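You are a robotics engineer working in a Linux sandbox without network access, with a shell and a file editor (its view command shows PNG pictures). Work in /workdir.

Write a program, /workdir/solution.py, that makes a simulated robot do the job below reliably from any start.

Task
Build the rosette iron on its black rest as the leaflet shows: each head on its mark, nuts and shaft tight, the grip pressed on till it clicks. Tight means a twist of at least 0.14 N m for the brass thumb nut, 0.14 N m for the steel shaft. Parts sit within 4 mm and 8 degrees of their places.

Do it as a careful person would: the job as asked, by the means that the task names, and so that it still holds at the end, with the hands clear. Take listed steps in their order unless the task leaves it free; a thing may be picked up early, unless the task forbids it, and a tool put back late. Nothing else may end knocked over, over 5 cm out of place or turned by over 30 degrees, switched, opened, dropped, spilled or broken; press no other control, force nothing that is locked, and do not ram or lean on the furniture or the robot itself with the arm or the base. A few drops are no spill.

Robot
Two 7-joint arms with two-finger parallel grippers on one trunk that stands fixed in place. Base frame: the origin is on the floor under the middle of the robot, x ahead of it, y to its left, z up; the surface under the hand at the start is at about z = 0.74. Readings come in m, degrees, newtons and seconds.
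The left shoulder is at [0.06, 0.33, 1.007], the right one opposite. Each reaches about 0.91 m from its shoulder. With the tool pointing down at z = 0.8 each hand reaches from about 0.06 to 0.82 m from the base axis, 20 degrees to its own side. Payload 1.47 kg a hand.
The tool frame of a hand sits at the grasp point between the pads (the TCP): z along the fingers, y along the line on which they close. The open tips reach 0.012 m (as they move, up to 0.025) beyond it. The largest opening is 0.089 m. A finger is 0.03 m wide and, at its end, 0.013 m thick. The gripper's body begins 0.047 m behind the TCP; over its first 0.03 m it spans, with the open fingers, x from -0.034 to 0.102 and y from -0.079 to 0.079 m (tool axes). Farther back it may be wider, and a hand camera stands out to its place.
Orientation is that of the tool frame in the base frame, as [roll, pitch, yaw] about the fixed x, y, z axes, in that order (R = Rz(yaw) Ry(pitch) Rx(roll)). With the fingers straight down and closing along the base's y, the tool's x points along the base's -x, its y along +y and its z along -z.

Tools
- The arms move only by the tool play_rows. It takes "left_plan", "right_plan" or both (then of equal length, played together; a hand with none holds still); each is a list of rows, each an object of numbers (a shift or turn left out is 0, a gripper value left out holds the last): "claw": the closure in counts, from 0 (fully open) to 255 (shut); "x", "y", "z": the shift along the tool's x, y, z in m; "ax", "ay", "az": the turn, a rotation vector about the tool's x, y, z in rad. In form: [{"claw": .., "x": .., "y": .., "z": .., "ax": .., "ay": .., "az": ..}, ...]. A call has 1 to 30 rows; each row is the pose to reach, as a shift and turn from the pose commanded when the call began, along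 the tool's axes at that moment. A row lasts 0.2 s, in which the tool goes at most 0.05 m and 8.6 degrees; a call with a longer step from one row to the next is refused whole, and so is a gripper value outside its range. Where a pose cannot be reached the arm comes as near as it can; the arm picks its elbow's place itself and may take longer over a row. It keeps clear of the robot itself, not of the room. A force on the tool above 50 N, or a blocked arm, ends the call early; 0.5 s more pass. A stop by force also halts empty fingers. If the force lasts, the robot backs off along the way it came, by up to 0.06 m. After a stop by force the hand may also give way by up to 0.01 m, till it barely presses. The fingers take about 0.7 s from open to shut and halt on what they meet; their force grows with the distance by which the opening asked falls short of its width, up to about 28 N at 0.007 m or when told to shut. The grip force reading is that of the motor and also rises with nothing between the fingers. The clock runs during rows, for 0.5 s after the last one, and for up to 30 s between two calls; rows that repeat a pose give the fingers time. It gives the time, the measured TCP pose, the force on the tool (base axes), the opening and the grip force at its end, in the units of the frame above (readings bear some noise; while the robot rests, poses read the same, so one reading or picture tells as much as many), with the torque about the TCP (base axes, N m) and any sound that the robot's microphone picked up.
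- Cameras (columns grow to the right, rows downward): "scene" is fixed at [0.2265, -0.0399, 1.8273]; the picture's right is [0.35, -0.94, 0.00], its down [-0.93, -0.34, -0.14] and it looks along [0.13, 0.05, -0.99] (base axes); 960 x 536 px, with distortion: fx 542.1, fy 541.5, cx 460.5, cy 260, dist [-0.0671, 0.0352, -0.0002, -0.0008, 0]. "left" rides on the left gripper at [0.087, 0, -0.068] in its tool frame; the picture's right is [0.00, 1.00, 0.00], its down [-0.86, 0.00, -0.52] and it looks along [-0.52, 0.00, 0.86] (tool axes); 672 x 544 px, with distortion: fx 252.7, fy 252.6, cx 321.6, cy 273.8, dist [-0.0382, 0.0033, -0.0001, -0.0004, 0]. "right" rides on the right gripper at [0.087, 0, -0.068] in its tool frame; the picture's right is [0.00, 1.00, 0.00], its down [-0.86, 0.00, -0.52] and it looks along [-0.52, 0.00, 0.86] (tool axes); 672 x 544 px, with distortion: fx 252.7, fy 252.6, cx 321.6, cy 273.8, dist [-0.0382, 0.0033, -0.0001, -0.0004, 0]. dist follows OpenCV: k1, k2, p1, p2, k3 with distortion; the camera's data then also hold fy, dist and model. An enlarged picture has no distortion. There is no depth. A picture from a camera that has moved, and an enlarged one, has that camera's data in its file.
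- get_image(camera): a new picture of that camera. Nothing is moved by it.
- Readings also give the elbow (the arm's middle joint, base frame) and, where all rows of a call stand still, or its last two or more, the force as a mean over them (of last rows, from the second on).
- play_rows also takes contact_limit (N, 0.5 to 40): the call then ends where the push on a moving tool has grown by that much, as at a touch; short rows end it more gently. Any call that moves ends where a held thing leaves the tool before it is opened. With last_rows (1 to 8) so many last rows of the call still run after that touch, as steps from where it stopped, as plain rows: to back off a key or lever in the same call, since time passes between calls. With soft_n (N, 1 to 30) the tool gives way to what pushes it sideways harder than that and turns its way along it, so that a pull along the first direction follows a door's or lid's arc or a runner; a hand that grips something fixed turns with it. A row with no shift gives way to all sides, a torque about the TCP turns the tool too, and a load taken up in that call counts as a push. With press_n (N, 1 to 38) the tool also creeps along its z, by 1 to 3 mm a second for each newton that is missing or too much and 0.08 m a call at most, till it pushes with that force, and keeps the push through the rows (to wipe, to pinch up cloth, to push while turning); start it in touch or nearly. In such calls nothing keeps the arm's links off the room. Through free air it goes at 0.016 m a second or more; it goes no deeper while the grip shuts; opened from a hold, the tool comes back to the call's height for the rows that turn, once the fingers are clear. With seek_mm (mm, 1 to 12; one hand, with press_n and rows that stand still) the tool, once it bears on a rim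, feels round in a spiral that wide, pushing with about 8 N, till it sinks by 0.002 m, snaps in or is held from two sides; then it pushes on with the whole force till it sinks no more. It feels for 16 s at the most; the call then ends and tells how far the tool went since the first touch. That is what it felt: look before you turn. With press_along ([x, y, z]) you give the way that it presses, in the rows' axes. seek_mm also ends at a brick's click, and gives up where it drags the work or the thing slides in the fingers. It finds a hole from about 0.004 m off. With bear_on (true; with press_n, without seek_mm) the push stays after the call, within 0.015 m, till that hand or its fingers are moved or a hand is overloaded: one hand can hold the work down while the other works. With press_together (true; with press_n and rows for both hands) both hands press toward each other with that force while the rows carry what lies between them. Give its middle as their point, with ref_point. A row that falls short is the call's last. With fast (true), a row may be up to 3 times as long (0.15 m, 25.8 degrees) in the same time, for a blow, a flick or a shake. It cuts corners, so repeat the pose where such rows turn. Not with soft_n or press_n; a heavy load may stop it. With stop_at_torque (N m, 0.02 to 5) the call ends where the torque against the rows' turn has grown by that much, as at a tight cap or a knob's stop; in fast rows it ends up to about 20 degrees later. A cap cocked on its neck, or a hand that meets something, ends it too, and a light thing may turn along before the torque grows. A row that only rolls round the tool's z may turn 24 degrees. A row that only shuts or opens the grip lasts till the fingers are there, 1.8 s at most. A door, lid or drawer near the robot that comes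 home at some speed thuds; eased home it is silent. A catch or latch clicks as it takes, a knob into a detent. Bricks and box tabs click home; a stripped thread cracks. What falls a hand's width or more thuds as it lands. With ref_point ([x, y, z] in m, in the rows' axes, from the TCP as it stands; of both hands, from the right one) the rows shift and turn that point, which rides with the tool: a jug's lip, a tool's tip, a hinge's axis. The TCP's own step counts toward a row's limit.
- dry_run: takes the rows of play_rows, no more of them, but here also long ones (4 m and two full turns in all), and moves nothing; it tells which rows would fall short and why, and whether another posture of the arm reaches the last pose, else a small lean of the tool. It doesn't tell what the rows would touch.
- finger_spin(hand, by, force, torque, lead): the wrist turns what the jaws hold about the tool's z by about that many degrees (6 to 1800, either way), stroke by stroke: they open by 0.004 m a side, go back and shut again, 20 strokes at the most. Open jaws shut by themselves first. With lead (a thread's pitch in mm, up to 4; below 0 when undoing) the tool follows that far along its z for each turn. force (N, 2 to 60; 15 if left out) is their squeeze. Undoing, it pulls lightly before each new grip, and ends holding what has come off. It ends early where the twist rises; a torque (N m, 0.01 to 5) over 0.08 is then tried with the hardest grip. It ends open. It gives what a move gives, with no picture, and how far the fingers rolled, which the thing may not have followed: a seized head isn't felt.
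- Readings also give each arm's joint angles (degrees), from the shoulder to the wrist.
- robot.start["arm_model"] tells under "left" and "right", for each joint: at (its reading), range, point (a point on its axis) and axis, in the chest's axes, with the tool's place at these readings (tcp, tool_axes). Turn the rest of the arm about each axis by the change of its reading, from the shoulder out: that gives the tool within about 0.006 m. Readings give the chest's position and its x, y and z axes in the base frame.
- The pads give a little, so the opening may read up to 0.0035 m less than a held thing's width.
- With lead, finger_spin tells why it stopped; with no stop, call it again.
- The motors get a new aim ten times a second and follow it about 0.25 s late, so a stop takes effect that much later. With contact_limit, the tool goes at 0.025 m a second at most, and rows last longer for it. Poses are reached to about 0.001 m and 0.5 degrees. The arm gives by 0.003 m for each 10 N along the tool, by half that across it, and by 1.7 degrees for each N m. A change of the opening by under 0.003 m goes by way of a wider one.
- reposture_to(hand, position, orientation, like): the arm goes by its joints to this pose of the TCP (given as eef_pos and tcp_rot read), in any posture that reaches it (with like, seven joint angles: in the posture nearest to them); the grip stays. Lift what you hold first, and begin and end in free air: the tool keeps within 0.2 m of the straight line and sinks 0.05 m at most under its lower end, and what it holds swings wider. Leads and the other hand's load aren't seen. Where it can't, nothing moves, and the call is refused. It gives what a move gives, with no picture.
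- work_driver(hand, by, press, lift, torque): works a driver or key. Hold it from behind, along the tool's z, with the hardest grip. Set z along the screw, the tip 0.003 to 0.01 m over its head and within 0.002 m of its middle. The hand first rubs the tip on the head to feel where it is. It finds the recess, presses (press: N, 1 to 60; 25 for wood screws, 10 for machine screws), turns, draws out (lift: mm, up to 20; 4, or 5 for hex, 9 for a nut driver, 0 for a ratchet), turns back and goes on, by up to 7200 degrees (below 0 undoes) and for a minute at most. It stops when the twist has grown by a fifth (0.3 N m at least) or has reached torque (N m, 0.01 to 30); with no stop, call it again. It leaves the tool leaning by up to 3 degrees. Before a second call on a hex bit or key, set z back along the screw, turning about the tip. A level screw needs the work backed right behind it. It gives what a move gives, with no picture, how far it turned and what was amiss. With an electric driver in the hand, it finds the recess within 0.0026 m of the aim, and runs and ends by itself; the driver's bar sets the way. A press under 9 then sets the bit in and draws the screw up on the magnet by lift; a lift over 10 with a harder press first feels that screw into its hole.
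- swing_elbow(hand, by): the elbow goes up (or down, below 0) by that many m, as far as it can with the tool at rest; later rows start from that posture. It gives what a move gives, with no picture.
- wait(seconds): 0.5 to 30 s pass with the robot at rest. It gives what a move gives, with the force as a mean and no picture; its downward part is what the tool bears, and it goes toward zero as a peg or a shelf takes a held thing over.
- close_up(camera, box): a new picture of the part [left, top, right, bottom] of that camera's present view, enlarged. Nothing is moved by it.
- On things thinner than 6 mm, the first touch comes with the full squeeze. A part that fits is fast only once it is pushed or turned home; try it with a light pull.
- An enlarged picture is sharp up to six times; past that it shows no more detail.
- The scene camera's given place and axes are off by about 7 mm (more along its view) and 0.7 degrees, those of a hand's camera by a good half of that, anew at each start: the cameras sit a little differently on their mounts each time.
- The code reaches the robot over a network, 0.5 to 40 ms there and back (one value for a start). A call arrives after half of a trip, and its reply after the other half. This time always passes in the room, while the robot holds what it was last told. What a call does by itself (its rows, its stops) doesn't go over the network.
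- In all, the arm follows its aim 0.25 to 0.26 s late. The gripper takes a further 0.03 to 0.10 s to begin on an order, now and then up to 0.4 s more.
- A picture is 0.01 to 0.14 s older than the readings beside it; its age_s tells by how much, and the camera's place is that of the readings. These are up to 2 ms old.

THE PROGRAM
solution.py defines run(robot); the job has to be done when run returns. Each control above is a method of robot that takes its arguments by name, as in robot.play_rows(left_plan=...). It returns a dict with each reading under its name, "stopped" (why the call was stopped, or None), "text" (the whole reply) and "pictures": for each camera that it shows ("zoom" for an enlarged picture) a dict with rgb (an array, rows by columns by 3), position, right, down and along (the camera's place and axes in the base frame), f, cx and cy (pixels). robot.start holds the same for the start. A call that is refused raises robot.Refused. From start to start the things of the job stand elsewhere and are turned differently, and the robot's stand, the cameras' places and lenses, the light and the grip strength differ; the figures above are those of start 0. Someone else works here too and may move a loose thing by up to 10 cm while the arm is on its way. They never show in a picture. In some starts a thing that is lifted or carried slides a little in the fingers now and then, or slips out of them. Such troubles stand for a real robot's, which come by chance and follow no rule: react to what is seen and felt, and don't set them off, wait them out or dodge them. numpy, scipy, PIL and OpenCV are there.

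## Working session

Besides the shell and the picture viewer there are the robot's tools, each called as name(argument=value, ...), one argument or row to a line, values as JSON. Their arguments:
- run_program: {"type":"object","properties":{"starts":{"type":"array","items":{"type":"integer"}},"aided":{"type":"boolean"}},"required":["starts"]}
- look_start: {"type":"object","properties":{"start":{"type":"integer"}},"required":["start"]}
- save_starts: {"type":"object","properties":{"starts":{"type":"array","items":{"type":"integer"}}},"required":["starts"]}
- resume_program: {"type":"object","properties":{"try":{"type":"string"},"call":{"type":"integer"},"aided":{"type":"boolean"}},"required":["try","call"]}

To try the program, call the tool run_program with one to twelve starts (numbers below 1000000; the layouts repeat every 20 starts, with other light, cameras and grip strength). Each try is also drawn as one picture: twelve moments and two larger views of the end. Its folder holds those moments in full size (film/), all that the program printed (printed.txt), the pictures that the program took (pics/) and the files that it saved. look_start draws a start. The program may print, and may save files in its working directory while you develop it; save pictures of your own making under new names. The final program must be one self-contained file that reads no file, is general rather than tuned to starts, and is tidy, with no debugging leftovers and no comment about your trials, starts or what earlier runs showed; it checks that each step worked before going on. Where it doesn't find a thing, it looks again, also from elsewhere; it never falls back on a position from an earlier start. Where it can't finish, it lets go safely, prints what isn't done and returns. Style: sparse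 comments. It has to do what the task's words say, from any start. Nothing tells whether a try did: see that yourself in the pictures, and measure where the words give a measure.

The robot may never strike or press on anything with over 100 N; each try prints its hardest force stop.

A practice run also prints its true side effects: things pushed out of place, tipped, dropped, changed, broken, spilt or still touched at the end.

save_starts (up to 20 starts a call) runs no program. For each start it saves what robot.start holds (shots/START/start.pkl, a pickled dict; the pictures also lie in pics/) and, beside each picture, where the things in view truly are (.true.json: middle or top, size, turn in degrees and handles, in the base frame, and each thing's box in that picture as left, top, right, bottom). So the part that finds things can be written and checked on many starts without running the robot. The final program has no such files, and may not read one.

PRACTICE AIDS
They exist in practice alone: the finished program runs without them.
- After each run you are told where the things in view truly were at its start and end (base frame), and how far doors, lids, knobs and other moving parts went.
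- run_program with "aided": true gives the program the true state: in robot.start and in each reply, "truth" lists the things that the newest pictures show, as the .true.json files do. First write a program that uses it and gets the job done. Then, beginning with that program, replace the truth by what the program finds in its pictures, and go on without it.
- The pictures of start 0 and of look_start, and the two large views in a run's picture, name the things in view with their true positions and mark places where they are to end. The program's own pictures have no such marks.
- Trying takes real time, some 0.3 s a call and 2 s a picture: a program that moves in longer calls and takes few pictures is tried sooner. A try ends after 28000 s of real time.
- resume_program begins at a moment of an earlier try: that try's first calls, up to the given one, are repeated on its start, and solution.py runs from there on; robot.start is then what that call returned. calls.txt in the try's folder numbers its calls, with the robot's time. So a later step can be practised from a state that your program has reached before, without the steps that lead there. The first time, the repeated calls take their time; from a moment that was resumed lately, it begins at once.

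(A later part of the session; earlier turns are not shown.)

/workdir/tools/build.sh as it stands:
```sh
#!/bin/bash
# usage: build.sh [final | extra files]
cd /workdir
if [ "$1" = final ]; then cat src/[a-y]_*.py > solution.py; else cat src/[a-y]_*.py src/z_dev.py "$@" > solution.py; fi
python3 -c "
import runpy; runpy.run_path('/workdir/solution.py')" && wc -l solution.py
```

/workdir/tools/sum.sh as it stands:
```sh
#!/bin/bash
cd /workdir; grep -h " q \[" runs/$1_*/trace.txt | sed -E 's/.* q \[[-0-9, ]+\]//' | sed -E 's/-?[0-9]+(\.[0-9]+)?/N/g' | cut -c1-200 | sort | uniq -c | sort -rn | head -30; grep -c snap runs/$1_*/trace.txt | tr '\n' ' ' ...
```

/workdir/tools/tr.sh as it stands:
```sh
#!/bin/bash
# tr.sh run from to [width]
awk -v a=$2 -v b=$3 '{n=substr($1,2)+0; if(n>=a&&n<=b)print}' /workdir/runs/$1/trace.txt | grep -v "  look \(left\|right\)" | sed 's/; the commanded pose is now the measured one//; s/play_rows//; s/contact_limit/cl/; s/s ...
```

```bash
cd /workdir; timeout 100 tools/sum.sh 036; cat runs/036_start14*/printed.txt; timeout 100 tools/tr.sh 036_start142 480 560 | grep -v "look" | cut -c1-200 | head -70
```

```text
    791  
     39  stopped in row N (right hand): TOUCH got
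     19  stopped in row N (left hand): TOUCH got
     14  stopped in row N (right hand): the torque grew by the amount asked; the commanded pose is now the measured one
      8  stopped in row N (left hand): the torque grew by the amount asked; the commanded pose is now the measured one
      1  heard: snap | stopped in row N (right hand): TOUCH got
      1  heard: snap | stopped in row N (left hand): TOUCH got
142:1 144:1 [567] The iron is built.
[567] t 1086.2 calls 567 cpu 95
[496] The iron is built.
[496] t 1010.0 calls 496 cpu 113
[480 928] r 16 {'stop_at_torque': 0.1} [450.3 -10.5 879.8] [180.0, 0.2, -110.5] F [-2.7, -1.9, 7.4] Mz 0.04 gap 0.0123 q [67, 14, -29, 117, 9, 51, 144] 
[481 929] r 2 [450.3 -10.5 879.7] [180.0, 0.2, -111.0] F [0.1, -0.3, 0.7] Mz -0.02 gap 0.0227 q [67, 14, -29, 117, 9, 51, 144] 
[482 932] r 15 [450.7 -11. 881. ] [-180.0, 0.2, -170.5] F [0.0, 0.4, -0.7] Mz 0.0 gap 0.0227 q [35, 12, 4, 117, -1, 51, -149] 
[483 936] r 16 {'stop_at_torque': 0.1} [450.5 -11. 879.1] [-180.0, 0.2, -49.4] F [2.5, -1.6, 0.2] Mz -0.01 gap 0.0123 q [60, 13, -22, 117, 6, 51, 84] stop 15 : the torque grew by the amount asked
[484 938] r 2 [449.5 -10.4 879. ] [-180.0, 0.2, -49.4] F [1.2, 0.3, 0.1] Mz -0.01 gap 0.0228 q [60, 13, -22, 117, 6, 51, 84] 
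[485 939] r 6 [449.8 -10.4 961.1] [-180.0, 0.2, -49.4] F [-0.3, -0.2, -0.4] Mz -0.02 gap 0.0228 q [60, 7, -22, 110, 3, 64, 86] 
[486 941] r 7 [520.4 -96.4 965.7] [179.9, 36.1, -49.6] F [-0.5, 0.1, -0.1] Mz -0.01 gap 0.0329 q [34, 23, -26, 93, 39, 90, 49] 
[487 942] r 3 [520.4 -96.3 965.7] [179.9, 36.0, -49.6] F [0.5, -0.4, 1.1] Mz 0.03 gap 0.0329 q [34, 23, -26, 93, 39, 90, 49] 
[488 944] r 3 [523.8 -96.5 962.2] [179.9, 36.1, -49.6] F [0.9, -0.2, 1.0] Mz 0.01 gap 0.0329 q [34, 24, -26, 92, 40, 90, 49] 
[489 944] locate cross True [450.4 -11.4 795.2] yaw 0.3 tilt 0.2 score 0.23 ERR [ 0.3 -1.4 0.2] tyaw -0.3 ttilt 0
[490 945] r 3 [520. -91.2 953.3] [179.9, 36.0, -49.6] F [-0.1, -0.6, 0.0] Mz -0.04 gap 0.0329 q [34, 24, -25, 94, 40, 88, 49] 
[491 950] r 25 {'cl': 5} [493.5 -55.8 893.8] [179.9, 36.1, -49.6] F [-0.2, 0.2, -1.0] Mz -0.01 gap 0.0329 q [38, 24, -22, 103, 42, 78, 47] 
[492 956] r 25 {'cl': 5} [463.9 -24. 832.1] [180.0, 36.0, -49.1] F [-0.6, 0.5, 0.2] Mz -0.01 gap 0.0329 q [42, 27, -21, 109, 47, 68, 44] 
[493 958] r 28 {'stop_at_torque': 0.2} [462.3 -25.9 832.4] [180.0, 36.1, -54.1] F [0.0, -0.6, -0.5] Mz -0.14 gap 0.0231 q [43, 25, -21, 112, 50, 65, 46] stop 5 : the torque grew by the amount asked
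[494 960] r 2 [462.4 -25.7 832.6] [180.0, 36.1, -53.9] F [-0.2, -0.4, -0.1] Mz -0.04 gap 0.0336 q [42, 25, -21, 112, 50, 65, 46] 
[495 963] r 15 {'stop_at_torque': 0.2} [454.3 -30. 833.7] [180.0, 36.0, -78.7] F [-0.2, -0.1, 0.4] Mz -0.07 gap 0.0219 q [46, 15, -21, 128, 62, 47, 58] stop 11 : the torque grew by the amount asked
[496 964] r 2 [454.3 -30.1 833.7] [180.0, 36.0, -78.7] F [0.0, -0.5, -0.1] Mz 0.01 gap 0.0331 q [46, 15, -21, 128, 62, 47, 58] 
[497 966] r 9 [ 473.9 -121.3 962.1] [-179.9, 36.0, -78.4] F [0.1, 0.6, 0.1] Mz 0.01 gap 0.0331 q [40, -1, -28, 124, 40, 63, 69] 
[498 968] r 3 [ 473.9 -121.2 962. ] [-179.9, 36.0, -78.4] F [-0.7, 0.4, 0.6] Mz 0.0 gap 0.0331 q [40, -1, -28, 124, 40, 63, 69] 
[498 968] DONE shaft cpu 85
[498 968] STEP place guard
[499 970] r 7 [609.2 -16.3 950.3] [-179.9, 0.2, -60.0] F [0.3, 0.3, 0.4] Mz -0.03 gap 0.0331 q [47, 36, -26, 73, 15, 74, 81] 
[500 972] r 3 [609.1 -16.4 950.1] [-179.9, 0.2, -60.0] F [-0.2, -0.2, 0.6] Mz 0.0 gap 0.0331 q [47, 36, -26, 73, 15, 74, 81] 
[501 973] r 3 [607.9 -22.9 946.5] [179.6, 0.0, -60.0] F [0.2, 0.0, 0.0] Mz 0.0 gap 0.0331 q [47, 35, -26, 74, 15, 74, 81] 
[502 973] stock None 0 guard 0.629 -0.056 t2 1.33, grip 0.595 0.036 t1 1.27
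[503 976] r 7 [631.5 -59.1 816.6] [179.5, 1.4, -59.8] F [-0.4, 0.1, 0.2] Mz -0.01 gap 0.0754 q [42, 44, -22, 83, 20, 58, 74] 
[504 977] r 3 [631.6 -59.1 816.9] [179.6, 1.4, -59.8] F [-0.4, 0.6, 1.1] Mz 0.01 gap 0.0754 q [42, 44, -22, 83, 20, 58, 74] 
[505 978] r 3 [629.1 -58.6 814.1] [179.9, 1.5, -60.1] F [-0.8, -0.2, -0.4] Mz -0.04 gap 0.0754 q [42, 43, -22, 84, 20, 57, 74] 
[506 978] measure guard [629.3 -55.8 739.8] yaw 0.3 tilt 0.0 score 0.50 ERR [-0.7 0.2 -0.2] tyaw -0.0 ttilt 0
[507 981] r 3 [628.7 -55.6 813.6] [180.0, 0.1, -59.7] F [-0.1, -0.1, -0.1] Mz -0.03 gap 0.0754 q [43, 43, -23, 84, 19, 57, 75] 
[508 984] r 13 {'cl': 4} [629. -55.8 762. ] [180.0, 0.1, -59.7] F [-0.8, -0.5, 0.1] Mz -0.01 gap 0.0754 q [42, 48, -21, 85, 20, 51, 74] 
[509 986] r 1 [629. -56. 762.3] [180.0, 0.1, -59.7] F [0.2, -0.7, 2.8] Mz 0.03 gap 0.0544 q [42, 48, -21, 85, 20, 51, 74] 
[509 986] picked right guard [ 0. 0.5 22.3] yaw -60.0 tilt 179.9 lean 0
[510 989] r 12 [448.1 -13.1 962.6] [179.9, -0.1, -45.1] F [0.1, 0.6, -0.1] Mz -0.02 gap 0.0544 q [60, 7, -21, 110, 3, 64, 82] 
[511 990] r 3 [448.2 -13. 962.6] [179.9, -0.1, -45.1] F [0.8, -0.1, -0.6] Mz 0.02 gap 0.0544 q [60, 7, -21, 110, 3, 64, 82] 
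[512 991] r 3 [450.2 -10.2 963.4] [179.9, -0.1, -45.1] F [0.0, -0.5, -0.3] Mz -0.01 gap 0.0544 q [60, 7, -21, 109, 3, 64, 82] 
[513 991] prior [ 0. 0.5 22.3] yaw -60.0 tilt 179.9
[513 991] hold guard [ 0.4 0.5 22.9] yaw -60.0 tilt 179.8 score 1.31 ERR [-0.7 0.5 0.1] tyaw -0.0 ttilt 0
[513 991] locate shaft True [450.1 -10.5 813. ] yaw -0.0 tilt 0.1 score 0.31 ERR [-0.9 -0.4 -0. ] tyaw 0.0 ttilt 0
[513 991] insert at [450. -10.2 860.9] yaw 15.0 tilt 0.0
[514 993] r 3 [450.9 -9.5 963.3] [-179.7, 0.5, -45.1] F [-0.2, -0.3, 0.3] Mz 0.01 gap 0.0544 q [59, 7, -21, 109, 4, 64, 82] 
[515 997] r 22 {'cl': 3} [450.8 -8.7 927.4] [-179.8, 0.5, -45.1] F [-1.1, -1.1, 0.4] Mz -0.02 gap 0.0531 q [59, 10, -21, 113, 4, 58, 81] stop 20 : TOUCH got
[516 998] r 25 {'cl': 4} [451. -8.2 928.2] [-179.7, 0.5, -45.1] F [-0.9, -1.8, -0.2] Mz 0.04 gap 0.0531 q [59, 9, -21, 113, 4, 58, 81] stop 2 : TOUCH got
[517 1000] r 25 {'cl': 5} [451.2 -8.5 928. ] [-179.7, 0.5, -45.1] F [-0.5, -0.7, -0.5] Mz -0.02 gap 0.0531 q [59, 9, -20, 113, 4, 58, 81] stop 3 : TOUCH got
[518 1000] r 1 [451.5 -8.4 934.8] [-179.6, 0.5, -45.1] F [0.4, -0.5, -1.2] Mz -0.02 gap 0.0531 q [59, 9, -20, 112, 4, 59, 81] 
[518 1000] inserted guard 44.2
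[519 1001] r 1 [451.3 -8.6 948.2] [-179.9, 0.4, -45.0] F [0.2, -0.1, -0.3] Mz 0.02 gap 0.0531 q [59, 8, -20, 111, 4, 62, 82] 
[520 1002] r 3 [451.2 -8.9 964.8] [-179.9, 0.4, -45.1] F [0.6, -0.7, -0.2] Mz -0.02 gap 0.0531 q [58, 8, -20, 109, 3, 64, 82] 
[521 1002] prior [ 0.4 0.5 22.9] yaw -60.0 tilt 179.8
[521 1002] hold guard [ 0.6 0.5 23. ] yaw -60.0 tilt 179.1 score 1.28 ERR [-0.8 -0. -0.8] tyaw 0.0 ttilt 1
[521 1002] locate shaft True [450.3 -10.3 813. ] yaw -0.0 tilt 0.2 score 0.31 ERR [-0.7 -0.2 0. ] tyaw 0.0 ttilt 0
[521 1002] insert at [450.3 -10. 860.9] yaw 15.0 tilt 0.0
[522 1004] r 3 [451.9 -9.4 965.5] [180.0, 0.9, -44.6] F [1.0, 0.2, -0.1] Mz 0.0 gap 0.0531 q [58, 8, -20, 108, 4, 65, 81] 
[523 1009] r 22 {'cl': 3} [451.9 -8.4 929.2] [179.9, 0.9, -44.6] F [0.1, -0.1, 0.7] Mz 0.01 gap 0.0531 q [58, 10, -20, 112, 5, 59, 80] stop 20 : TOUCH got
[524 1010] r 26 {'cl': 4} [452.5 -8. 929.4] [179.9, 0.9, -44.6] F [0.2, -0.4, 0.4] Mz -0.07 gap 0.0531 q [58, 10, -20, 112, 5, 59, 80] stop 3 : TOUCH got
[525 1011] r 26 {'cl': 5} [452.7 -7.8 929.4] [179.9, 0.9, -44.6] F [-0.3, 0.2, 1.6] Mz 0.02 gap 0.0531 q [58, 10, -20, 112, 5, 59, 80] stop 3 : TOUCH got
[526 1012] r 1 [450. -9.3 933. ] [179.9, 0.9, -44.5] F [-0.2, -0.4, -0.1] Mz 0.03 gap 0.0531 q [58, 9, -20, 112, 4, 60, 80] 
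[527 1013] r 3 [451. -10. 933.1] [180.0, 0.9, -44.6] F [0.0, 0.0, -0.8] Mz -0.01 gap 0.0531 q [58, 9, -20, 112, 5, 60, 80] 
[528 1015] r 28 {'cl': 3} [451.1 -9.6 921.7] [-179.9, 0.9, -44.9] F [-0.8, -1.0, -0.1] Mz -0.04 gap 0.0531 q [57, 10, -19, 113, 5, 58, 80] stop 8 : TOUCH got
[529 1019] r 22 {'cl': 4} [451.2 -9.6 897.7] [-179.9, 0.9, -44.9] F [-1.5, -0.4, 1.2] Mz -0.01 gap 0.0531 q [57, 12, -19, 115, 6, 54, 80] stop 15 : TOUCH got
[530 1021] r 10 {'cl': 5} [450.9 -9.8 883.3] [-179.9, 0.9, -44.9] F [-0.4, 0.0, 0.8] Mz 0.01 gap 0.0531 q [57, 13, -19, 116, 6, 52, 79] stop 9 : TOUCH got
[530 1021] inserted guard -0.6
[531 1022] r 1 [451.8 -10.2 883.2] [-179.9, 0.9, -44.9] F [0.6, 0.8, 0.0] Mz -0.01 gap 0.0677 q [57, 13, -19, 116, 6, 52, 79] 
[531 1022] released guard [450.8 -10.3 860.3] yaw 15.1 tilt 0.1 lean 1
[532 1023] r 4 [451.1 -10.4 917.2] [-179.9, 0.9, -44.9] F [0.3, 0.2, 0.3] Mz 0.01 gap 0.0677 q [57, 10, -19, 114, 5, 57, 80] 
[533 1023] sits True guard [ 0.4 -0.2 -0.3] yaw 0.1 tilt 0.1 ERR [-1.2 -0.1 -0.4] tyaw -0.0 ttilt 0
[533 1023] DONE guard cpu 90
[533 1023] STEP place grip
[534 1025] r 3 [451.2 -10.5 999.2] [-179.8, 0.9, -44.9] F [-0.5, 0.0, -0.6] Mz 0.02 gap 0.0677 q [56, 6, -18, 105, 3, 70, 82] 
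[535 1028] r reposture_to 0 [ 420.1 -491.7 1039.8] [-179.8, -0.1, -0.1] F [-0.6, -0.2, 0.8] Mz 0.02 gap 0.0677 q [-23, -16, -1, 122, 0, 74, -24] 
```

```bash
cd /workdir && uptime; ps aux --sort=-%cpu | head -5 | cut -c1-150; for r in 032 033 034 035 036; do echo $r $(stat -c '%y' runs/${r}_*/solution.py | sort | sed -n '1p;$p' | cut -c12-19) / $(stat -c '%y' runs/${r}_*/film.png | sort | sed -n '1p;$p' | cut -c12-19); done; ls -l --time-style=full-iso runs/036_start142/pics | sed -n '2p;$p' | cut -c30-; ls -l --time-style=full-iso runs/036_start142 | cut -c30-; df -h /workdir | tail -1; tools/build.sh final; diff solution.py final_034.py
```

```text
 06:18:29 up 13:45,  0 users,  load average: 0.52, 0.23, 0.20
USER       PID %CPU %MEM    VSZ   RSS TTY      STAT START   TIME COMMAND
root      6436  1.0  0.0      0     0 ?        I    01:41   2:52 [kdamond.0]
root         1  0.6  0.3  69172 14352 ?        S<Ll Dec21   5:45 /process_api --firecracker-init --addr 0.0.0.0:2024 --max-ws-buffer-size 32768 --bloc
root      9875  0.0  0.0      0     0 ?        I    06:18   0:00 [kworker/0:2-virtio_vsock]
032 02:55:20 02:56:11 / 00:00:00 00:00:00
033 03:43:50 03:44:48 / 00:00:00 00:00:00
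034 04:18:20 04:19:20 / 00:00:00 00:00:00
035 04:53:59 04:55:11 / 00:00:00 00:00:00
036 05:42:53 05:42:55 / 00:00:00 00:00:00
76 1970-01-01 00:00:00.000000000 +0000 000_left.json
71 1970-01-01 00:00:00.000000000 +0000 617_zoom.png

266 1970-01-01 00:00:00.000000000 +0000 calls.txt
096 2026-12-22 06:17:48.082079146 +0000 film
206 1970-01-01 00:00:00.000000000 +0000 film.png
288 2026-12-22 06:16:36.815159442 +0000 pics
 57 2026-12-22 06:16:57.874077416 +0000 printed.txt
058 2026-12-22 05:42:55.194026696 +0000 solution.py
292 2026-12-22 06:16:57.870077416 +0000 trace.txt
583 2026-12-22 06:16:36.854076691 +0000 views.pkl
/dev/vda        252G  7.0G   75G   9% /
2161 solution.py
875,876d874
<             if self.lag > 2 * MM and np.linalg.norm(self.reading('wrist_force')) > 7:
<                 raise self.balk('met something on its way')
997c995
<     """Points on the closing fingers, the body, camera and wrist that may face down, in the tool's axes."""
---
>     """Points on the underside of the closing fingers, the body, camera and wrist, in the tool's axes."""
1002,1004c1000
<     points = [np.c_[circle(np.interp(z, (-200, -130), (110, 70)))[::2], np.full(37, z)] for z in range(-260, -129, 10)]
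<     for (x, y), z in product(((-38, 82), (40, 82), (114, 30)), range(-54, -130, -9)):
<         points.append(np.c_[np.full(21, x), np.linspace(-y, y, 21), np.full(21, z)])
---
>     points = [np.c_[circle(r)[::2], np.full(37, z)] for r, z in ((70, -130), (110, -200), (110, -260))]
```

```bash
cd /workdir && cp solution.py final_037.py && cp -r src src_037 && grep -c "development only\|pickle\|open(" solution.py; awk 'length>120' solution.py | wc -l; tail -5 solution.py
```

```text
0
0
        print('Not done: no part of the iron is built.')
        return
    left = job.build()
    job.clear_hands()
    print(f'Not done: {"; ".join(left)}.' if left else 'The iron is built.')
```

run_program(
  starts=[151,152,153,154,155,156,157,158,159,160,161,162],
)

```text
start 151: the program ran to its end; ended at 1303 s after 697 calls; force stops 0; side effects: none; picture: runs/037_start151/film.png
truly, at the start (base frame, m): star head middle [0.541, 0.029, 0.773], turned -130.0 degrees; heart head middle [0.575, 0.191, 0.773], turned 75.0 degrees; wheel head middle [0.371, 0.319, 0.778], turned 138.0 degrees; flower head middle [0.428, 0.127, 0.778], turned 71.0 degrees; steel cross middle [0.373, -0.225, 0.763], turned 8.0 degrees; copper splash guard middle [0.689, -0.369, 0.745], turned -7.0 degrees; brass thumb nut middle [0.38, -0.486, 0.746], turned -79.0 degrees; brass thumb nut middle [0.541, -0.255, 0.754], turned 109.0 degrees; brass thumb nut middle [0.486, -0.198, 0.754], turned 74.0 degrees; brass thumb nut middle [0.52, -0.488, 0.746], turned -115.0 degrees; steel shaft middle [0.516, -0.293, 0.799], turned -94.0 degrees; wooden grip middle [0.408, -0.382, 0.79], turned 35.0 degrees; green drying board middle [0.416, -0.298, 0.759], turned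 -94.0 degrees; yellow mould pin middle [0.496, -0.555, 0.78], turned -90.0 degrees; black iron rest middle [0.4, -0.06, 0.746], turned -90.0 degrees; short mould wall middle [0.422, -0.575, 0.779], turned -90.0 degrees
truly, at the end (base frame, m): star head middle [0.362, -0.023, 0.782], turned -164.0 degrees; heart head middle [0.355, -0.101, 0.782], turned -90.0 degrees; wheel head middle [0.44, -0.1, 0.782], turned 92.0 degrees; flower head middle [0.44, -0.02, 0.782], turned 89.0 degrees; steel cross middle [0.4, -0.061, 0.81], turned 90.0 degrees; copper splash guard middle [0.4, -0.062, 0.866], turned 34.0 degrees; brass thumb nut middle [0.36, -0.101, 0.805], turned -10.0 degrees; brass thumb nut middle [0.361, -0.02, 0.805], turned 116.0 degrees; brass thumb nut middle [0.44, -0.02, 0.805], turned 59.0 degrees; brass thumb nut middle [0.44, -0.1, 0.805], turned -75.0 degrees; steel shaft middle [0.4, -0.061, 0.864], turned -48.0 degrees; wooden grip middle [0.4, -0.061, 0.914], turned 34.0 degrees; yellow mould pin middle [0.496, -0.555, 0.78], turned -90.0 degrees; short mould wall middle [0.422, -0.575, 0.779], turned -90.0 degrees; yellow mould pin middle [0.496, -0.605, 0.78], turned -90.0 degrees; yellow mould pin middle [0.496, -0.655, 0.78], turned -90.0 degrees
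a nut on the wheel head: the nut slipped
the guard on the shaft: the guard slipped
the grip on the shaft: the grip did not go on
The iron is built.

start 152: the program ran to its end; ended at 1231 s after 585 calls; force stops 0; side effects: none; picture: runs/037_start152/film.png
truly, at the start (base frame, m): star head middle [0.58, 0.387, 0.778], turned 60.0 degrees; heart head middle [0.368, 0.481, 0.773], turned 130.0 degrees; wheel head middle [0.384, 0.334, 0.776], turned 43.0 degrees; flower head middle [0.612, 0.19, 0.773], turned -140.0 degrees; steel cross middle [0.475, -0.155, 0.763], turned -90.0 degrees; copper splash guard middle [0.704, -0.185, 0.745], turned 102.0 degrees; brass thumb nut middle [0.6, 0.08, 0.746], turned 68.0 degrees; brass thumb nut middle [0.391, -0.318, 0.746], turned 104.0 degrees; brass thumb nut middle [0.441, -0.306, 0.746], turned 138.0 degrees; brass thumb nut middle [0.568, 0.039, 0.746], turned -93.0 degrees; steel shaft middle [0.585, -0.143, 0.799], turned -90.0 degrees; wooden grip middle [0.334, -0.162, 0.782], turned 157.0 degrees; green silicone mat middle [0.5, 0.357, 0.742], turned -83.0 degrees; green drying board middle [0.485, -0.155, 0.759], turned -90.0 degrees; black iron rest middle [0.45, 0.09, 0.746], turned -90.0 degrees; yellow mould pin middle [0.546, -0.405, 0.78], turned -90.0 degrees
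truly, at the end (base frame, m): star head middle [0.407, 0.131, 0.782], turned 54.0 degrees; heart head middle [0.405, 0.05, 0.782], turned -92.0 degrees; wheel head middle [0.49, 0.05, 0.782], turned 1.0 degrees; flower head middle [0.49, 0.13, 0.782], turned -151.0 degrees; steel cross middle [0.449, 0.09, 0.81], turned -90.0 degrees; copper splash guard middle [0.449, 0.09, 0.866], turned 141.0 degrees; brass thumb nut middle [0.49, 0.13, 0.805], turned 52.0 degrees; brass thumb nut middle [0.49, 0.05, 0.805], turned 102.0 degrees; brass thumb nut middle [0.409, 0.129, 0.805], turned 161.0 degrees; brass thumb nut middle [0.41, 0.05, 0.805], turned -151.0 degrees; steel shaft middle [0.449, 0.09, 0.864], turned -61.0 degrees; wooden grip middle [0.449, 0.09, 0.914], turned 178.0 degrees; short mould wall middle [0.472, -0.425, 0.779], turned -90.0 degrees; yellow mould pin middle [0.546, -0.405, 0.78], turned -90.0 degrees; long mould wall middle [0.42, -0.48, 0.779], turned -90.0 degrees; yellow mould pin middle [0.546, -0.455, 0.78], turned -90.0 degrees
a nut on the flower head: the nut slipped
a nut on the flower head: the fingers met something beside the nut
a nut on the wheel head: the nut slipped
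The iron is built.

start 153: the program ran to its end; ended at 978 s after 441 calls; force stops 0; side effects: none; picture: runs/037_start153/film.png
truly, at the start (base frame, m): star head middle [0.262, 0.116, 0.773], turned 82.0 degrees; heart head middle [0.574, -0.009, 0.773], turned -142.0 degrees; wheel head middle [0.317, 0.277, 0.778], turned 175.0 degrees; flower head middle [0.459, 0.114, 0.778], turned 70.0 degrees; steel cross middle [0.461, -0.265, 0.763], turned 81.0 degrees; copper splash guard middle [0.534, -0.451, 0.753], turned 139.0 degrees; brass thumb nut middle [0.284, 0.043, 0.746], turned -131.0 degrees; brass thumb nut middle [0.572, -0.174, 0.746], turned 97.0 degrees; brass thumb nut middle [0.348, -0.437, 0.754], turned 46.0 degrees; brass thumb nut middle [0.267, -0.296, 0.746], turned -154.0 degrees; steel shaft middle [0.545, -0.328, 0.799], turned -90.0 degrees; wooden grip middle [0.358, -0.357, 0.79], turned 75.0 degrees; green drying board middle [0.445, -0.34, 0.759], turned -90.0 degrees; iron leaflet middle [0.762, -0.104, 0.873], turned -81.0 degrees; green silicone mat middle [0.399, 0.195, 0.742], turned -84.0 degrees; yellow mould pin middle [0.496, -0.555, 0.78], turned -90.0 degrees
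truly, at the end (base frame, m): star head middle [0.36, -0.02, 0.782], turned 125.0 degrees; heart head middle [0.356, -0.099, 0.782], turned -91.0 degrees; wheel head middle [0.441, -0.1, 0.782], turned 136.0 degrees; flower head middle [0.44, -0.019, 0.782], turned 88.0 degrees; steel cross middle [0.401, -0.059, 0.81], turned 90.0 degrees; copper splash guard middle [0.402, -0.06, 0.866], turned -161.0 degrees; brass thumb nut middle [0.44, -0.019, 0.805], turned -145.0 degrees; brass thumb nut middle [0.362, -0.019, 0.805], turned 101.0 degrees; brass thumb nut middle [0.361, -0.099, 0.805], turned 100.0 degrees; brass thumb nut middle [0.441, -0.1, 0.805], turned -142.0 degrees; steel shaft middle [0.401, -0.059, 0.864], turned -41.0 degrees; wooden grip middle [0.401, -0.059, 0.914], turned 121.0 degrees; yellow mould pin middle [0.496, -0.555, 0.78], turned -90.0 degrees; short mould wall middle [0.422, -0.575, 0.779], turned -90.0 degrees; yellow mould pin middle [0.496, -0.605, 0.78], turned -90.0 degrees; yellow mould pin middle [0.496, -0.655, 0.78], turned -90.0 degrees
a nut on the star head: the nut is not where it was
The iron is built.

start 154: the program ran to its end; ended at 1119 s after 575 calls; force stops 0; side effects: none; picture: runs/037_start154/film.png
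truly, at the start (base frame, m): star head middle [0.659, 0.193, 0.773], turned -45.0 degrees; heart head middle [0.54, 0.26, 0.777], turned 100.0 degrees; wheel head middle [0.399, 0.411, 0.778], turned 77.0 degrees; flower head middle [0.363, 0.216, 0.773], turned 100.0 degrees; steel cross middle [0.557, -0.081, 0.763], turned 178.0 degrees; copper splash guard middle [0.616, -0.321, 0.745], turned 145.0 degrees; brass thumb nut middle [0.677, -0.026, 0.746], turned -105.0 degrees; brass thumb nut middle [0.467, -0.313, 0.746], turned 22.0 degrees; brass thumb nut middle [0.596, -0.224, 0.754], turned 132.0 degrees; brass thumb nut middle [0.383, 0.003, 0.746], turned 100.0 degrees; steel shaft middle [0.635, -0.143, 0.799], turned -90.0 degrees; wooden grip middle [0.658, 0.047, 0.782], turned 140.0 degrees; green drying board middle [0.535, -0.155, 0.759], turned -90.0 degrees; black iron rest middle [0.5, 0.09, 0.746], turned -90.0 degrees; green silicone mat middle [0.507, 0.362, 0.742], turned -87.0 degrees; yellow mould pin middle [0.596, -0.406, 0.78], turned -90.0 degrees
truly, at the end (base frame, m): star head middle [0.464, 0.13, 0.782], turned -90.0 degrees; heart head middle [0.457, 0.05, 0.782], turned -90.0 degrees; wheel head middle [0.54, 0.051, 0.782], turned 44.0 degrees; flower head middle [0.541, 0.13, 0.782], turned 149.0 degrees; steel cross middle [0.501, 0.089, 0.81], turned 180.0 degrees; copper splash guard middle [0.5, 0.089, 0.866], turned 176.0 degrees; brass thumb nut middle [0.462, 0.05, 0.805], turned -88.0 degrees; brass thumb nut middle [0.54, 0.051, 0.805], turned 26.0 degrees; brass thumb nut middle [0.462, 0.13, 0.805], turned 149.0 degrees; brass thumb nut middle [0.541, 0.13, 0.805], turned 91.0 degrees; steel shaft middle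 [0.501, 0.089, 0.864], turned -57.0 degrees; wooden grip middle [0.501, 0.089, 0.914], turned 138.0 degrees; short mould wall middle [0.522, -0.425, 0.779], turned -90.0 degrees; long mould wall middle [0.42, -0.48, 0.779], turned -90.0 degrees; long mould wall middle [0.47, -0.48, 0.779], turned -90.0 degrees; yellow mould pin middle [0.596, -0.406, 0.78], turned -90.0 degrees
the heart head on its mark: the heart is not where it was
The iron is built.

start 155: the program ran to its end; ended at 1018 s after 487 calls; force stops 0; side effects: none; picture: runs/037_start155/film.png
truly, at the start (base frame, m): star head middle [0.519, 0.311, 0.778], turned 135.0 degrees; heart head middle [0.673, 0.177, 0.773], turned -87.0 degrees; wheel head middle [0.396, 0.501, 0.777], turned 152.0 degrees; flower head middle [0.67, 0.455, 0.773], turned -88.0 degrees; steel cross middle [0.367, -0.117, 0.763], turned 120.0 degrees; copper splash guard middle [0.709, -0.14, 0.745], turned 155.0 degrees; brass thumb nut middle [0.416, 0.006, 0.754], turned -155.0 degrees; brass thumb nut middle [0.499, -0.01, 0.754], turned 55.0 degrees; brass thumb nut middle [0.331, 0.096, 0.746], turned -76.0 degrees; brass thumb nut middle [0.49, -0.288, 0.746], turned 15.0 degrees; steel shaft middle [0.585, -0.093, 0.799], turned -90.0 degrees; wooden grip middle [0.401, -0.268, 0.782], turned -109.0 degrees; green silicone mat middle [0.452, 0.399, 0.742], turned -90.0 degrees; black iron rest middle [0.45, 0.14, 0.746], turned -90.0 degrees; green drying board middle [0.485, -0.105, 0.759], turned -90.0 degrees; yellow mould pin middle [0.546, -0.355, 0.78], turned -90.0 degrees
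truly, at the end (base frame, m): star head middle [0.41, 0.179, 0.782], turned 125.0 degrees; heart head middle [0.405, 0.1, 0.782], turned -91.0 degrees; wheel head middle [0.49, 0.099, 0.782], turned 134.0 degrees; flower head middle [0.49, 0.179, 0.782], turned -91.0 degrees; steel cross middle [0.45, 0.139, 0.81], turned 180.0 degrees; copper splash guard middle [0.45, 0.139, 0.866], turned -165.0 degrees; brass thumb nut middle [0.412, 0.18, 0.805], turned -99.0 degrees; brass thumb nut middle [0.49, 0.099, 0.805], turned 52.0 degrees; brass thumb nut middle [0.49, 0.179, 0.805], turned -64.0 degrees; brass thumb nut middle [0.41, 0.1, 0.805], turned 51.0 degrees; steel shaft middle [0.45, 0.139, 0.864], turned -58.0 degrees; wooden grip middle [0.45, 0.139, 0.914], turned -64.0 degrees; short mould wall middle [0.472, -0.375, 0.779], turned -90.0 degrees; yellow mould pin middle [0.546, -0.355, 0.78], turned -90.0 degrees; long mould wall middle [0.42, -0.43, 0.779], turned -90.0 degrees; yellow mould pin middle [0.546, -0.405, 0.78], turned -90.0 degrees
The iron is built.

start 156: the program ran to its end; ended at 1208 s after 588 calls; force stops 0; side effects: none; picture: runs/037_start156/film.png
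truly, at the start (base frame, m): star head middle [0.672, 0.319, 0.773], turned -125.0 degrees; heart head middle [0.531, 0.407, 0.778], turned 23.0 degrees; wheel head middle [0.651, 0.152, 0.773], turned -107.0 degrees; flower head middle [0.388, 0.379, 0.778], turned -154.0 degrees; steel cross middle [0.511, -0.187, 0.763], turned 180.0 degrees; copper splash guard middle [0.75, -0.255, 0.745], turned 25.0 degrees; brass thumb nut middle [0.56, -0.328, 0.746], turned -53.0 degrees; brass thumb nut middle [0.613, -0.29, 0.746], turned 111.0 degrees; brass thumb nut middle [0.392, 0.089, 0.746], turned 111.0 degrees; brass thumb nut middle [0.369, -0.296, 0.746], turned 68.0 degrees; steel shaft middle [0.622, -0.132, 0.799], turned -90.0 degrees; wooden grip middle [0.701, 0.225, 0.782], turned 16.0 degrees; green silicone mat middle [0.488, 0.321, 0.742], turned -77.0 degrees; green drying board middle [0.522, -0.145, 0.759], turned -90.0 degrees; yellow mould pin middle [0.596, -0.405, 0.78], turned -90.0 degrees; black iron rest middle [0.5, 0.09, 0.746], turned -90.0 degrees
truly, at the end (base frame, m): star head middle [0.462, 0.128, 0.782], turned -164.0 degrees; heart head middle [0.457, 0.052, 0.782], turned -92.0 degrees; wheel head middle [0.541, 0.05, 0.782], turned -92.0 degrees; flower head middle [0.541, 0.13, 0.782], turned -151.0 degrees; steel cross middle [0.502, 0.089, 0.81], turned 179.0 degrees; copper splash guard middle [0.502, 0.09, 0.866], turned 72.0 degrees; brass thumb nut middle [0.462, 0.051, 0.805], turned -34.0 degrees; brass thumb nut middle [0.541, 0.13, 0.805], turned 134.0 degrees; brass thumb nut middle [0.461, 0.131, 0.805], turned -142.0 degrees; brass thumb nut middle [0.541, 0.05, 0.805], turned 58.0 degrees; steel shaft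 middle [0.502, 0.089, 0.864], turned -56.0 degrees; wooden grip middle [0.502, 0.089, 0.914], turned -4.0 degrees; long mould wall middle [0.42, -0.48, 0.779], turned -90.0 degrees; short mould wall middle [0.522, -0.425, 0.779], turned -90.0 degrees; long mould wall middle [0.47, -0.48, 0.779], turned -90.0 degrees; yellow mould pin middle [0.596, -0.405, 0.78], turned -90.0 degrees
a nut on the star head: the nut slipped
a nut on the star head: something is in the way of the nut
a nut on the star head: something is in the way of the nut
a nut on the flower head: the nut slipped
The iron is built.

start 157: the program ran to its end; ended at 1159 s after 593 calls; force stops 0; side effects: none; picture: runs/037_start157/film.png
truly, at the start (base frame, m): star head middle [0.606, -0.048, 0.773], turned 174.0 degrees; heart head middle [0.398, 0.381, 0.773], turned -45.0 degrees; wheel head middle [0.631, 0.116, 0.773], turned 155.0 degrees; flower head middle [0.498, 0.25, 0.778], turned -14.0 degrees; steel cross middle [0.469, -0.193, 0.763], turned 54.0 degrees; copper splash guard middle [0.645, -0.36, 0.75], turned -79.0 degrees; brass thumb nut middle [0.613, -0.184, 0.754], turned 133.0 degrees; brass thumb nut middle [0.457, -0.429, 0.746], turned 81.0 degrees; brass thumb nut middle [0.348, -0.2, 0.754], turned -31.0 degrees; brass thumb nut middle [0.413, -0.3, 0.754], turned 77.0 degrees; steel shaft middle [0.585, -0.243, 0.799], turned -90.0 degrees; wooden grip middle [0.337, 0.052, 0.782], turned 103.0 degrees; green silicone mat middle [0.449, 0.187, 0.742], turned -91.0 degrees; green drying board middle [0.485, -0.255, 0.759], turned -90.0 degrees; black iron rest middle [0.45, -0.01, 0.746], turned -90.0 degrees; yellow mould pin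 middle [0.546, -0.505, 0.78], turned -90.0 degrees
truly, at the end (base frame, m): star head middle [0.412, 0.027, 0.782], turned -161.0 degrees; heart head middle [0.406, -0.05, 0.782], turned -90.0 degrees; wheel head middle [0.491, -0.05, 0.782], turned 134.0 degrees; flower head middle [0.491, 0.03, 0.782], turned -31.0 degrees; steel cross middle [0.45, -0.011, 0.81], turned 91.0 degrees; copper splash guard middle [0.45, -0.012, 0.866], turned -28.0 degrees; brass thumb nut middle [0.491, -0.05, 0.805], turned 142.0 degrees; brass thumb nut middle [0.411, -0.051, 0.805], turned 155.0 degrees; brass thumb nut middle [0.411, 0.029, 0.805], turned 26.0 degrees; brass thumb nut middle [0.491, 0.03, 0.805], turned 91.0 degrees; steel shaft middle [0.45, -0.011, 0.864], turned -60.0 degrees; wooden grip middle [0.45, -0.011, 0.914], turned 119.0 degrees; short mould wall middle [0.472, -0.525, 0.779], turned -90.0 degrees; yellow mould pin middle [0.546, -0.505, 0.78], turned -90.0 degrees; long mould wall middle [0.42, -0.58, 0.779], turned -90.0 degrees; yellow mould pin middle [0.546, -0.555, 0.78], turned -90.0 degrees
The iron is built.

start 158: the program ran to its end; ended at 1071 s after 503 calls; force stops 0; side effects: none; picture: runs/037_start158/film.png
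truly, at the start (base frame, m): star head middle [0.316, 0.136, 0.778], turned -73.0 degrees; heart head middle [0.449, 0.328, 0.773], turned -1.0 degrees; wheel head middle [0.596, 0.232, 0.773], turned 72.0 degrees; flower head middle [0.562, 0.06, 0.773], turned 91.0 degrees; steel cross middle [0.481, -0.227, 0.763], turned 102.0 degrees; copper splash guard middle [0.617, -0.416, 0.75], turned 85.0 degrees; brass thumb nut middle [0.562, -0.01, 0.746], turned 105.0 degrees; brass thumb nut middle [0.346, -0.419, 0.754], turned 104.0 degrees; brass thumb nut middle [0.624, -0.347, 0.749], turned -66.0 degrees; brass thumb nut middle [0.392, -0.412, 0.754], turned 149.0 degrees; steel shaft middle [0.574, -0.289, 0.799], turned -89.0 degrees; wooden grip middle [0.464, -0.381, 0.79], turned -173.0 degrees; green silicone mat middle [0.385, 0.154, 0.742], turned -100.0 degrees; green drying board middle [0.474, -0.303, 0.759], turned -89.0 degrees; black iron rest middle [0.4, -0.06, 0.746], turned -90.0 degrees; yellow mould pin middle [0.496, -0.555, 0.78], turned -90.0 degrees
truly, at the end (base frame, m): star head middle [0.364, -0.019, 0.782], turned -92.0 degrees; heart head middle [0.357, -0.099, 0.782], turned -89.0 degrees; wheel head middle [0.441, -0.099, 0.782], turned 44.0 degrees; flower head middle [0.441, -0.02, 0.782], turned 88.0 degrees; steel cross middle [0.401, -0.06, 0.81], turned 91.0 degrees; copper splash guard middle [0.401, -0.059, 0.866], turned 134.0 degrees; brass thumb nut middle [0.441, -0.02, 0.805], turned 77.0 degrees; brass thumb nut middle [0.362, -0.099, 0.805], turned 148.0 degrees; brass thumb nut middle [0.361, -0.019, 0.805], turned -34.0 degrees; brass thumb nut middle [0.441, -0.099, 0.805], turned -154.0 degrees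; steel shaft middle [0.401, -0.06, 0.864], turned -40.0 degrees; wooden grip middle [0.401, -0.06, 0.914], turned -129.0 degrees; yellow mould pin middle [0.496, -0.555, 0.78], turned -90.0 degrees; short mould wall middle [0.422, -0.575, 0.779], turned -90.0 degrees; yellow mould pin middle [0.496, -0.605, 0.78], turned -90.0 degrees; yellow mould pin middle [0.496, -0.655, 0.78], turned -90.0 degrees
The iron is built.

start 159: the program ran to its end; ended at 1190 s after 613 calls; force stops 0; side effects: none; picture: runs/037_start159/film.png
truly, at the start (base frame, m): star head middle [0.416, 0.263, 0.778], turned -104.0 degrees; heart head middle [0.514, 0.233, 0.773], turned 161.0 degrees; wheel head middle [0.366, 0.482, 0.777], turned 130.0 degrees; flower head middle [0.561, 0.143, 0.773], turned 161.0 degrees; steel cross middle [0.356, -0.283, 0.762], turned 84.0 degrees; copper splash guard middle [0.45, -0.083, 0.753], turned -47.0 degrees; brass thumb nut middle [0.565, 0.07, 0.746], turned -22.0 degrees; brass thumb nut middle [0.569, -0.006, 0.746], turned 86.0 degrees; brass thumb nut middle [0.281, 0.041, 0.746], turned 169.0 degrees; brass thumb nut middle [0.582, -0.119, 0.75], turned 53.0 degrees; steel shaft middle [0.535, -0.143, 0.799], turned -90.0 degrees; wooden grip middle [0.517, 0.069, 0.782], turned -70.0 degrees; green silicone mat middle [0.417, 0.354, 0.742], turned -109.0 degrees; green drying board middle [0.435, -0.155, 0.759], turned -90.0 degrees; black iron rest middle [0.4, 0.09, 0.746], turned -90.0 degrees; iron leaflet middle [0.769, 0.089, 0.873], turned -91.0 degrees
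truly, at the end (base frame, m): star head middle [0.364, 0.129, 0.782], turned -90.0 degrees; heart head middle [0.355, 0.05, 0.782], turned -92.0 degrees; wheel head middle [0.441, 0.049, 0.782], turned 91.0 degrees; flower head middle [0.44, 0.129, 0.782], turned 151.0 degrees; steel cross middle [0.401, 0.089, 0.81], turned 90.0 degrees; copper splash guard middle [0.45, -0.083, 0.753], turned -47.0 degrees; brass thumb nut middle [0.44, 0.129, 0.805], turned -50.0 degrees; brass thumb nut middle [0.441, 0.049, 0.805], turned 71.0 degrees; brass thumb nut middle [0.362, 0.129, 0.805], turned 152.0 degrees; brass thumb nut middle [0.36, 0.049, 0.805], turned 68.0 degrees; steel shaft middle [0.401, 0.089, 0.864], turned -53.0 degrees; wooden grip middle [0.517, 0.069, 0.782], turned -70.0 degrees; yellow mould pin middle [0.496, -0.406, 0.78], turned -90.0 degrees; short mould wall middle [0.422, -0.425, 0.779], turned -90.0 degrees; yellow mould pin middle [0.496, -0.455, 0.78], turned -90.0 degrees; yellow mould pin middle [0.496, -0.505, 0.78], turned -90.0 degrees
Looking round: the marks were not seen well enough to set the camera
a nut on the heart head: the nut slipped
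the guard on the shaft: the guard was not found
the guard on the shaft: the guard was not found
Not done: the guard on the shaft; the grip on the shaft; the grip pressed home.

start 160: the program ran to its end; ended at 1089 s after 528 calls; force stops 0; side effects: none; picture: runs/037_start160/film.png
truly, at the start (base frame, m): star head middle [0.435, 0.372, 0.773], turned -32.0 degrees; heart head middle [0.297, 0.271, 0.776], turned -48.0 degrees; wheel head middle [0.566, 0.244, 0.773], turned 146.0 degrees; flower head middle [0.591, 0.098, 0.773], turned -45.0 degrees; steel cross middle [0.425, -0.255, 0.763], turned -90.0 degrees; copper splash guard middle [0.473, -0.365, 0.753], turned 144.0 degrees; brass thumb nut middle [0.288, -0.052, 0.746], turned -12.0 degrees; brass thumb nut middle [0.324, -0.424, 0.746], turned 118.0 degrees; brass thumb nut middle [0.46, -0.145, 0.754], turned -10.0 degrees; brass thumb nut middle [0.648, -0.335, 0.746], turned 171.0 degrees; steel shaft middle [0.535, -0.243, 0.799], turned -90.0 degrees; wooden grip middle [0.574, -0.055, 0.782], turned 83.0 degrees; green drying board middle [0.435, -0.255, 0.759], turned -90.0 degrees; green silicone mat middle [0.41, 0.225, 0.742], turned -90.0 degrees; black iron rest middle [0.4, -0.01, 0.746], turned -90.0 degrees; yellow mould pin middle [0.496, -0.505, 0.78], turned -90.0 degrees
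truly, at the end (base frame, m): star head middle [0.364, 0.03, 0.782], turned -89.0 degrees; heart head middle [0.358, -0.05, 0.782], turned -91.0 degrees; wheel head middle [0.441, -0.049, 0.782], turned 132.0 degrees; flower head middle [0.44, 0.03, 0.782], turned -28.0 degrees; steel cross middle [0.401, -0.01, 0.81], turned -89.0 degrees; copper splash guard middle [0.402, -0.01, 0.866], turned -153.0 degrees; brass thumb nut middle [0.44, 0.03, 0.805], turned -3.0 degrees; brass thumb nut middle [0.363, -0.05, 0.805], turned 160.0 degrees; brass thumb nut middle [0.361, 0.03, 0.805], turned -13.0 degrees; brass thumb nut middle [0.441, -0.049, 0.805], turned 180.0 degrees; steel shaft middle [0.401, -0.01, 0.864], turned -38.0 degrees; wooden grip middle [0.401, -0.01, 0.914], turned 99.0 degrees; yellow mould pin middle [0.496, -0.505, 0.78], turned -90.0 degrees; short mould wall middle [0.422, -0.525, 0.779], turned -90.0 degrees; yellow mould pin middle [0.496, -0.555, 0.78], turned -90.0 degrees; yellow mould pin middle [0.496, -0.605, 0.78], turned -90.0 degrees
the wheel head on its mark: the wheel is not where it was
the heart head on its mark: the heart slipped
the grip on the shaft: the grip is not where it was
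The iron is built.

start 161: the program ran to its end; ended at 607 s after 374 calls; force stops 0; side effects: none; picture: runs/037_start161/film.png
truly, at the start (base frame, m): star head middle [0.638, 0.17, 0.773], turned 166.0 degrees; heart head middle [0.434, 0.444, 0.778], turned -95.0 degrees; wheel head middle [0.654, 0.266, 0.773], turned -11.0 degrees; flower head middle [0.635, 0.081, 0.773], turned -178.0 degrees; steel cross middle [0.484, -0.016, 0.763], turned -78.0 degrees; copper splash guard middle [0.474, -0.177, 0.753], turned 112.0 degrees; brass thumb nut middle [0.549, -0.204, 0.754], turned 149.0 degrees; brass thumb nut middle [0.385, 0.142, 0.746], turned 155.0 degrees; brass thumb nut middle [0.796, -0.11, 0.746], turned -91.0 degrees; brass thumb nut middle [0.721, -0.14, 0.746], turned 41.0 degrees; steel shaft middle [0.61, -0.081, 0.799], turned -87.0 degrees; wooden grip middle [0.678, -0.26, 0.782], turned 58.0 degrees; green drying board middle [0.511, -0.098, 0.759], turned -87.0 degrees; black iron rest middle [0.5, 0.14, 0.746], turned -90.0 degrees; short mould wall middle [0.522, -0.375, 0.779], turned -90.0 degrees; yellow mould pin middle [0.596, -0.356, 0.78], turned -90.0 degrees
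truly, at the end (base frame, m): star head middle [0.463, 0.204, 0.787], turned -143.0 degrees; heart head middle [0.454, 0.101, 0.782], turned -90.0 degrees; wheel head middle [0.54, 0.101, 0.782], turned 0.0 degrees; flower head middle [0.532, 0.167, 0.791], turned 176.0 degrees; steel cross middle [0.471, 0.146, 0.795], turned -121.0 degrees; copper splash guard middle [0.474, -0.177, 0.753], turned 112.0 degrees; brass thumb nut middle [0.458, 0.2, 0.816], turned -149.0 degrees; brass thumb nut middle [0.526, 0.158, 0.811], turned 125.0 degrees; brass thumb nut middle [0.796, -0.11, 0.746], turned -91.0 degrees; brass thumb nut middle [0.721, -0.14, 0.746], turned 41.0 degrees; steel shaft middle [0.61, -0.081, 0.799], turned -87.0 degrees; wooden grip middle [0.678, -0.26, 0.782], turned 58.0 degrees; long mould wall middle [0.42, -0.43, 0.779], turned -90.0 degrees; short mould wall middle [0.522, -0.375, 0.779], turned -90.0 degrees; long mould wall middle [0.47, -0.43, 0.779], turned -90.0 degrees; yellow mould pin middle [0.596, -0.356, 0.78], turned -90.0 degrees
the nut on the star head tight: the star head is not seen
the nut on the star head tight: the star head is not seen
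the nut on the star head tight: the star head is not seen
the nut on the star head tight: the star head is not seen
the nut on the star head tight: the star head is not seen
the nut on the star head tight: the star head is not seen
the nut on the star head tight: the star head is not seen
the nut on the star head tight: the star head is not seen
the nut on the star head tight: the star head is not seen
the nut on the star head tight: the star head is not seen
the nut on the star head tight: the star head is not seen
the nut on the star head tight: the star head is not seen
the nut on the star head tight: the star head is not seen
the nut on the star head tight: the star head is not seen
Not done: the nut on the star head tight; a nut on the wheel head; the nut on the wheel head tight; a nut on the heart head; the nut on the heart head tight; the shaft on the cross; the shaft tight; the guard on the shaft; the grip on the shaft; the grip pressed home.

start 162: the program ran to its end; ended at 1040 s after 487 calls; force stops 0; side effects: none; picture: runs/037_start162/film.png
truly, at the start (base frame, m): star head middle [0.624, 0.121, 0.773], turned 179.0 degrees; heart head middle [0.48, 0.347, 0.778], turned 112.0 degrees; wheel head middle [0.472, 0.196, 0.778], turned -47.0 degrees; flower head middle [0.626, 0.229, 0.773], turned -113.0 degrees; steel cross middle [0.483, -0.293, 0.763], turned -77.0 degrees; copper splash guard middle [0.63, -0.056, 0.745], turned 54.0 degrees; brass thumb nut middle [0.454, 0.116, 0.746], turned -141.0 degrees; brass thumb nut middle [0.527, -0.4, 0.754], turned -41.0 degrees; brass thumb nut middle [0.515, -0.122, 0.746], turned 115.0 degrees; brass thumb nut middle [0.636, -0.358, 0.754], turned -40.0 degrees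; steel shaft middle [0.587, -0.256, 0.799], turned -77.0 degrees; wooden grip middle [0.595, 0.034, 0.782], turned -45.0 degrees; green silicone mat middle [0.461, 0.263, 0.742], turned -90.0 degrees; black iron rest middle [0.45, -0.01, 0.746], turned -90.0 degrees; green drying board middle [0.492, -0.291, 0.759], turned -77.0 degrees; yellow mould pin middle [0.546, -0.505, 0.78], turned -90.0 degrees
truly, at the end (base frame, m): star head middle [0.412, 0.027, 0.782], turned -161.0 degrees; heart head middle [0.406, -0.049, 0.782], turned -90.0 degrees; wheel head middle [0.491, -0.049, 0.782], turned -45.0 degrees; flower head middle [0.49, 0.031, 0.782], turned -89.0 degrees; steel cross middle [0.451, -0.01, 0.81], turned -90.0 degrees; copper splash guard middle [0.452, -0.01, 0.866], turned 69.0 degrees; brass thumb nut middle [0.412, 0.029, 0.805], turned -172.0 degrees; brass thumb nut middle [0.411, -0.049, 0.805], turned 17.0 degrees; brass thumb nut middle [0.49, 0.031, 0.805], turned 144.0 degrees; brass thumb nut middle [0.491, -0.049, 0.805], turned 34.0 degrees; steel shaft middle [0.451, -0.01, 0.864], turned -38.0 degrees; wooden grip middle [0.451, -0.01, 0.914], turned -60.0 degrees; short mould wall middle [0.472, -0.525, 0.779], turned -90.0 degrees; yellow mould pin middle [0.546, -0.505, 0.78], turned -90.0 degrees; long mould wall middle [0.42, -0.58, 0.779], turned -90.0 degrees; yellow mould pin middle [0.546, -0.555, 0.78], turned -90.0 degrees
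the cross on the studs: the cross slipped
a nut on the heart head: the nut has moved
The iron is built.
```

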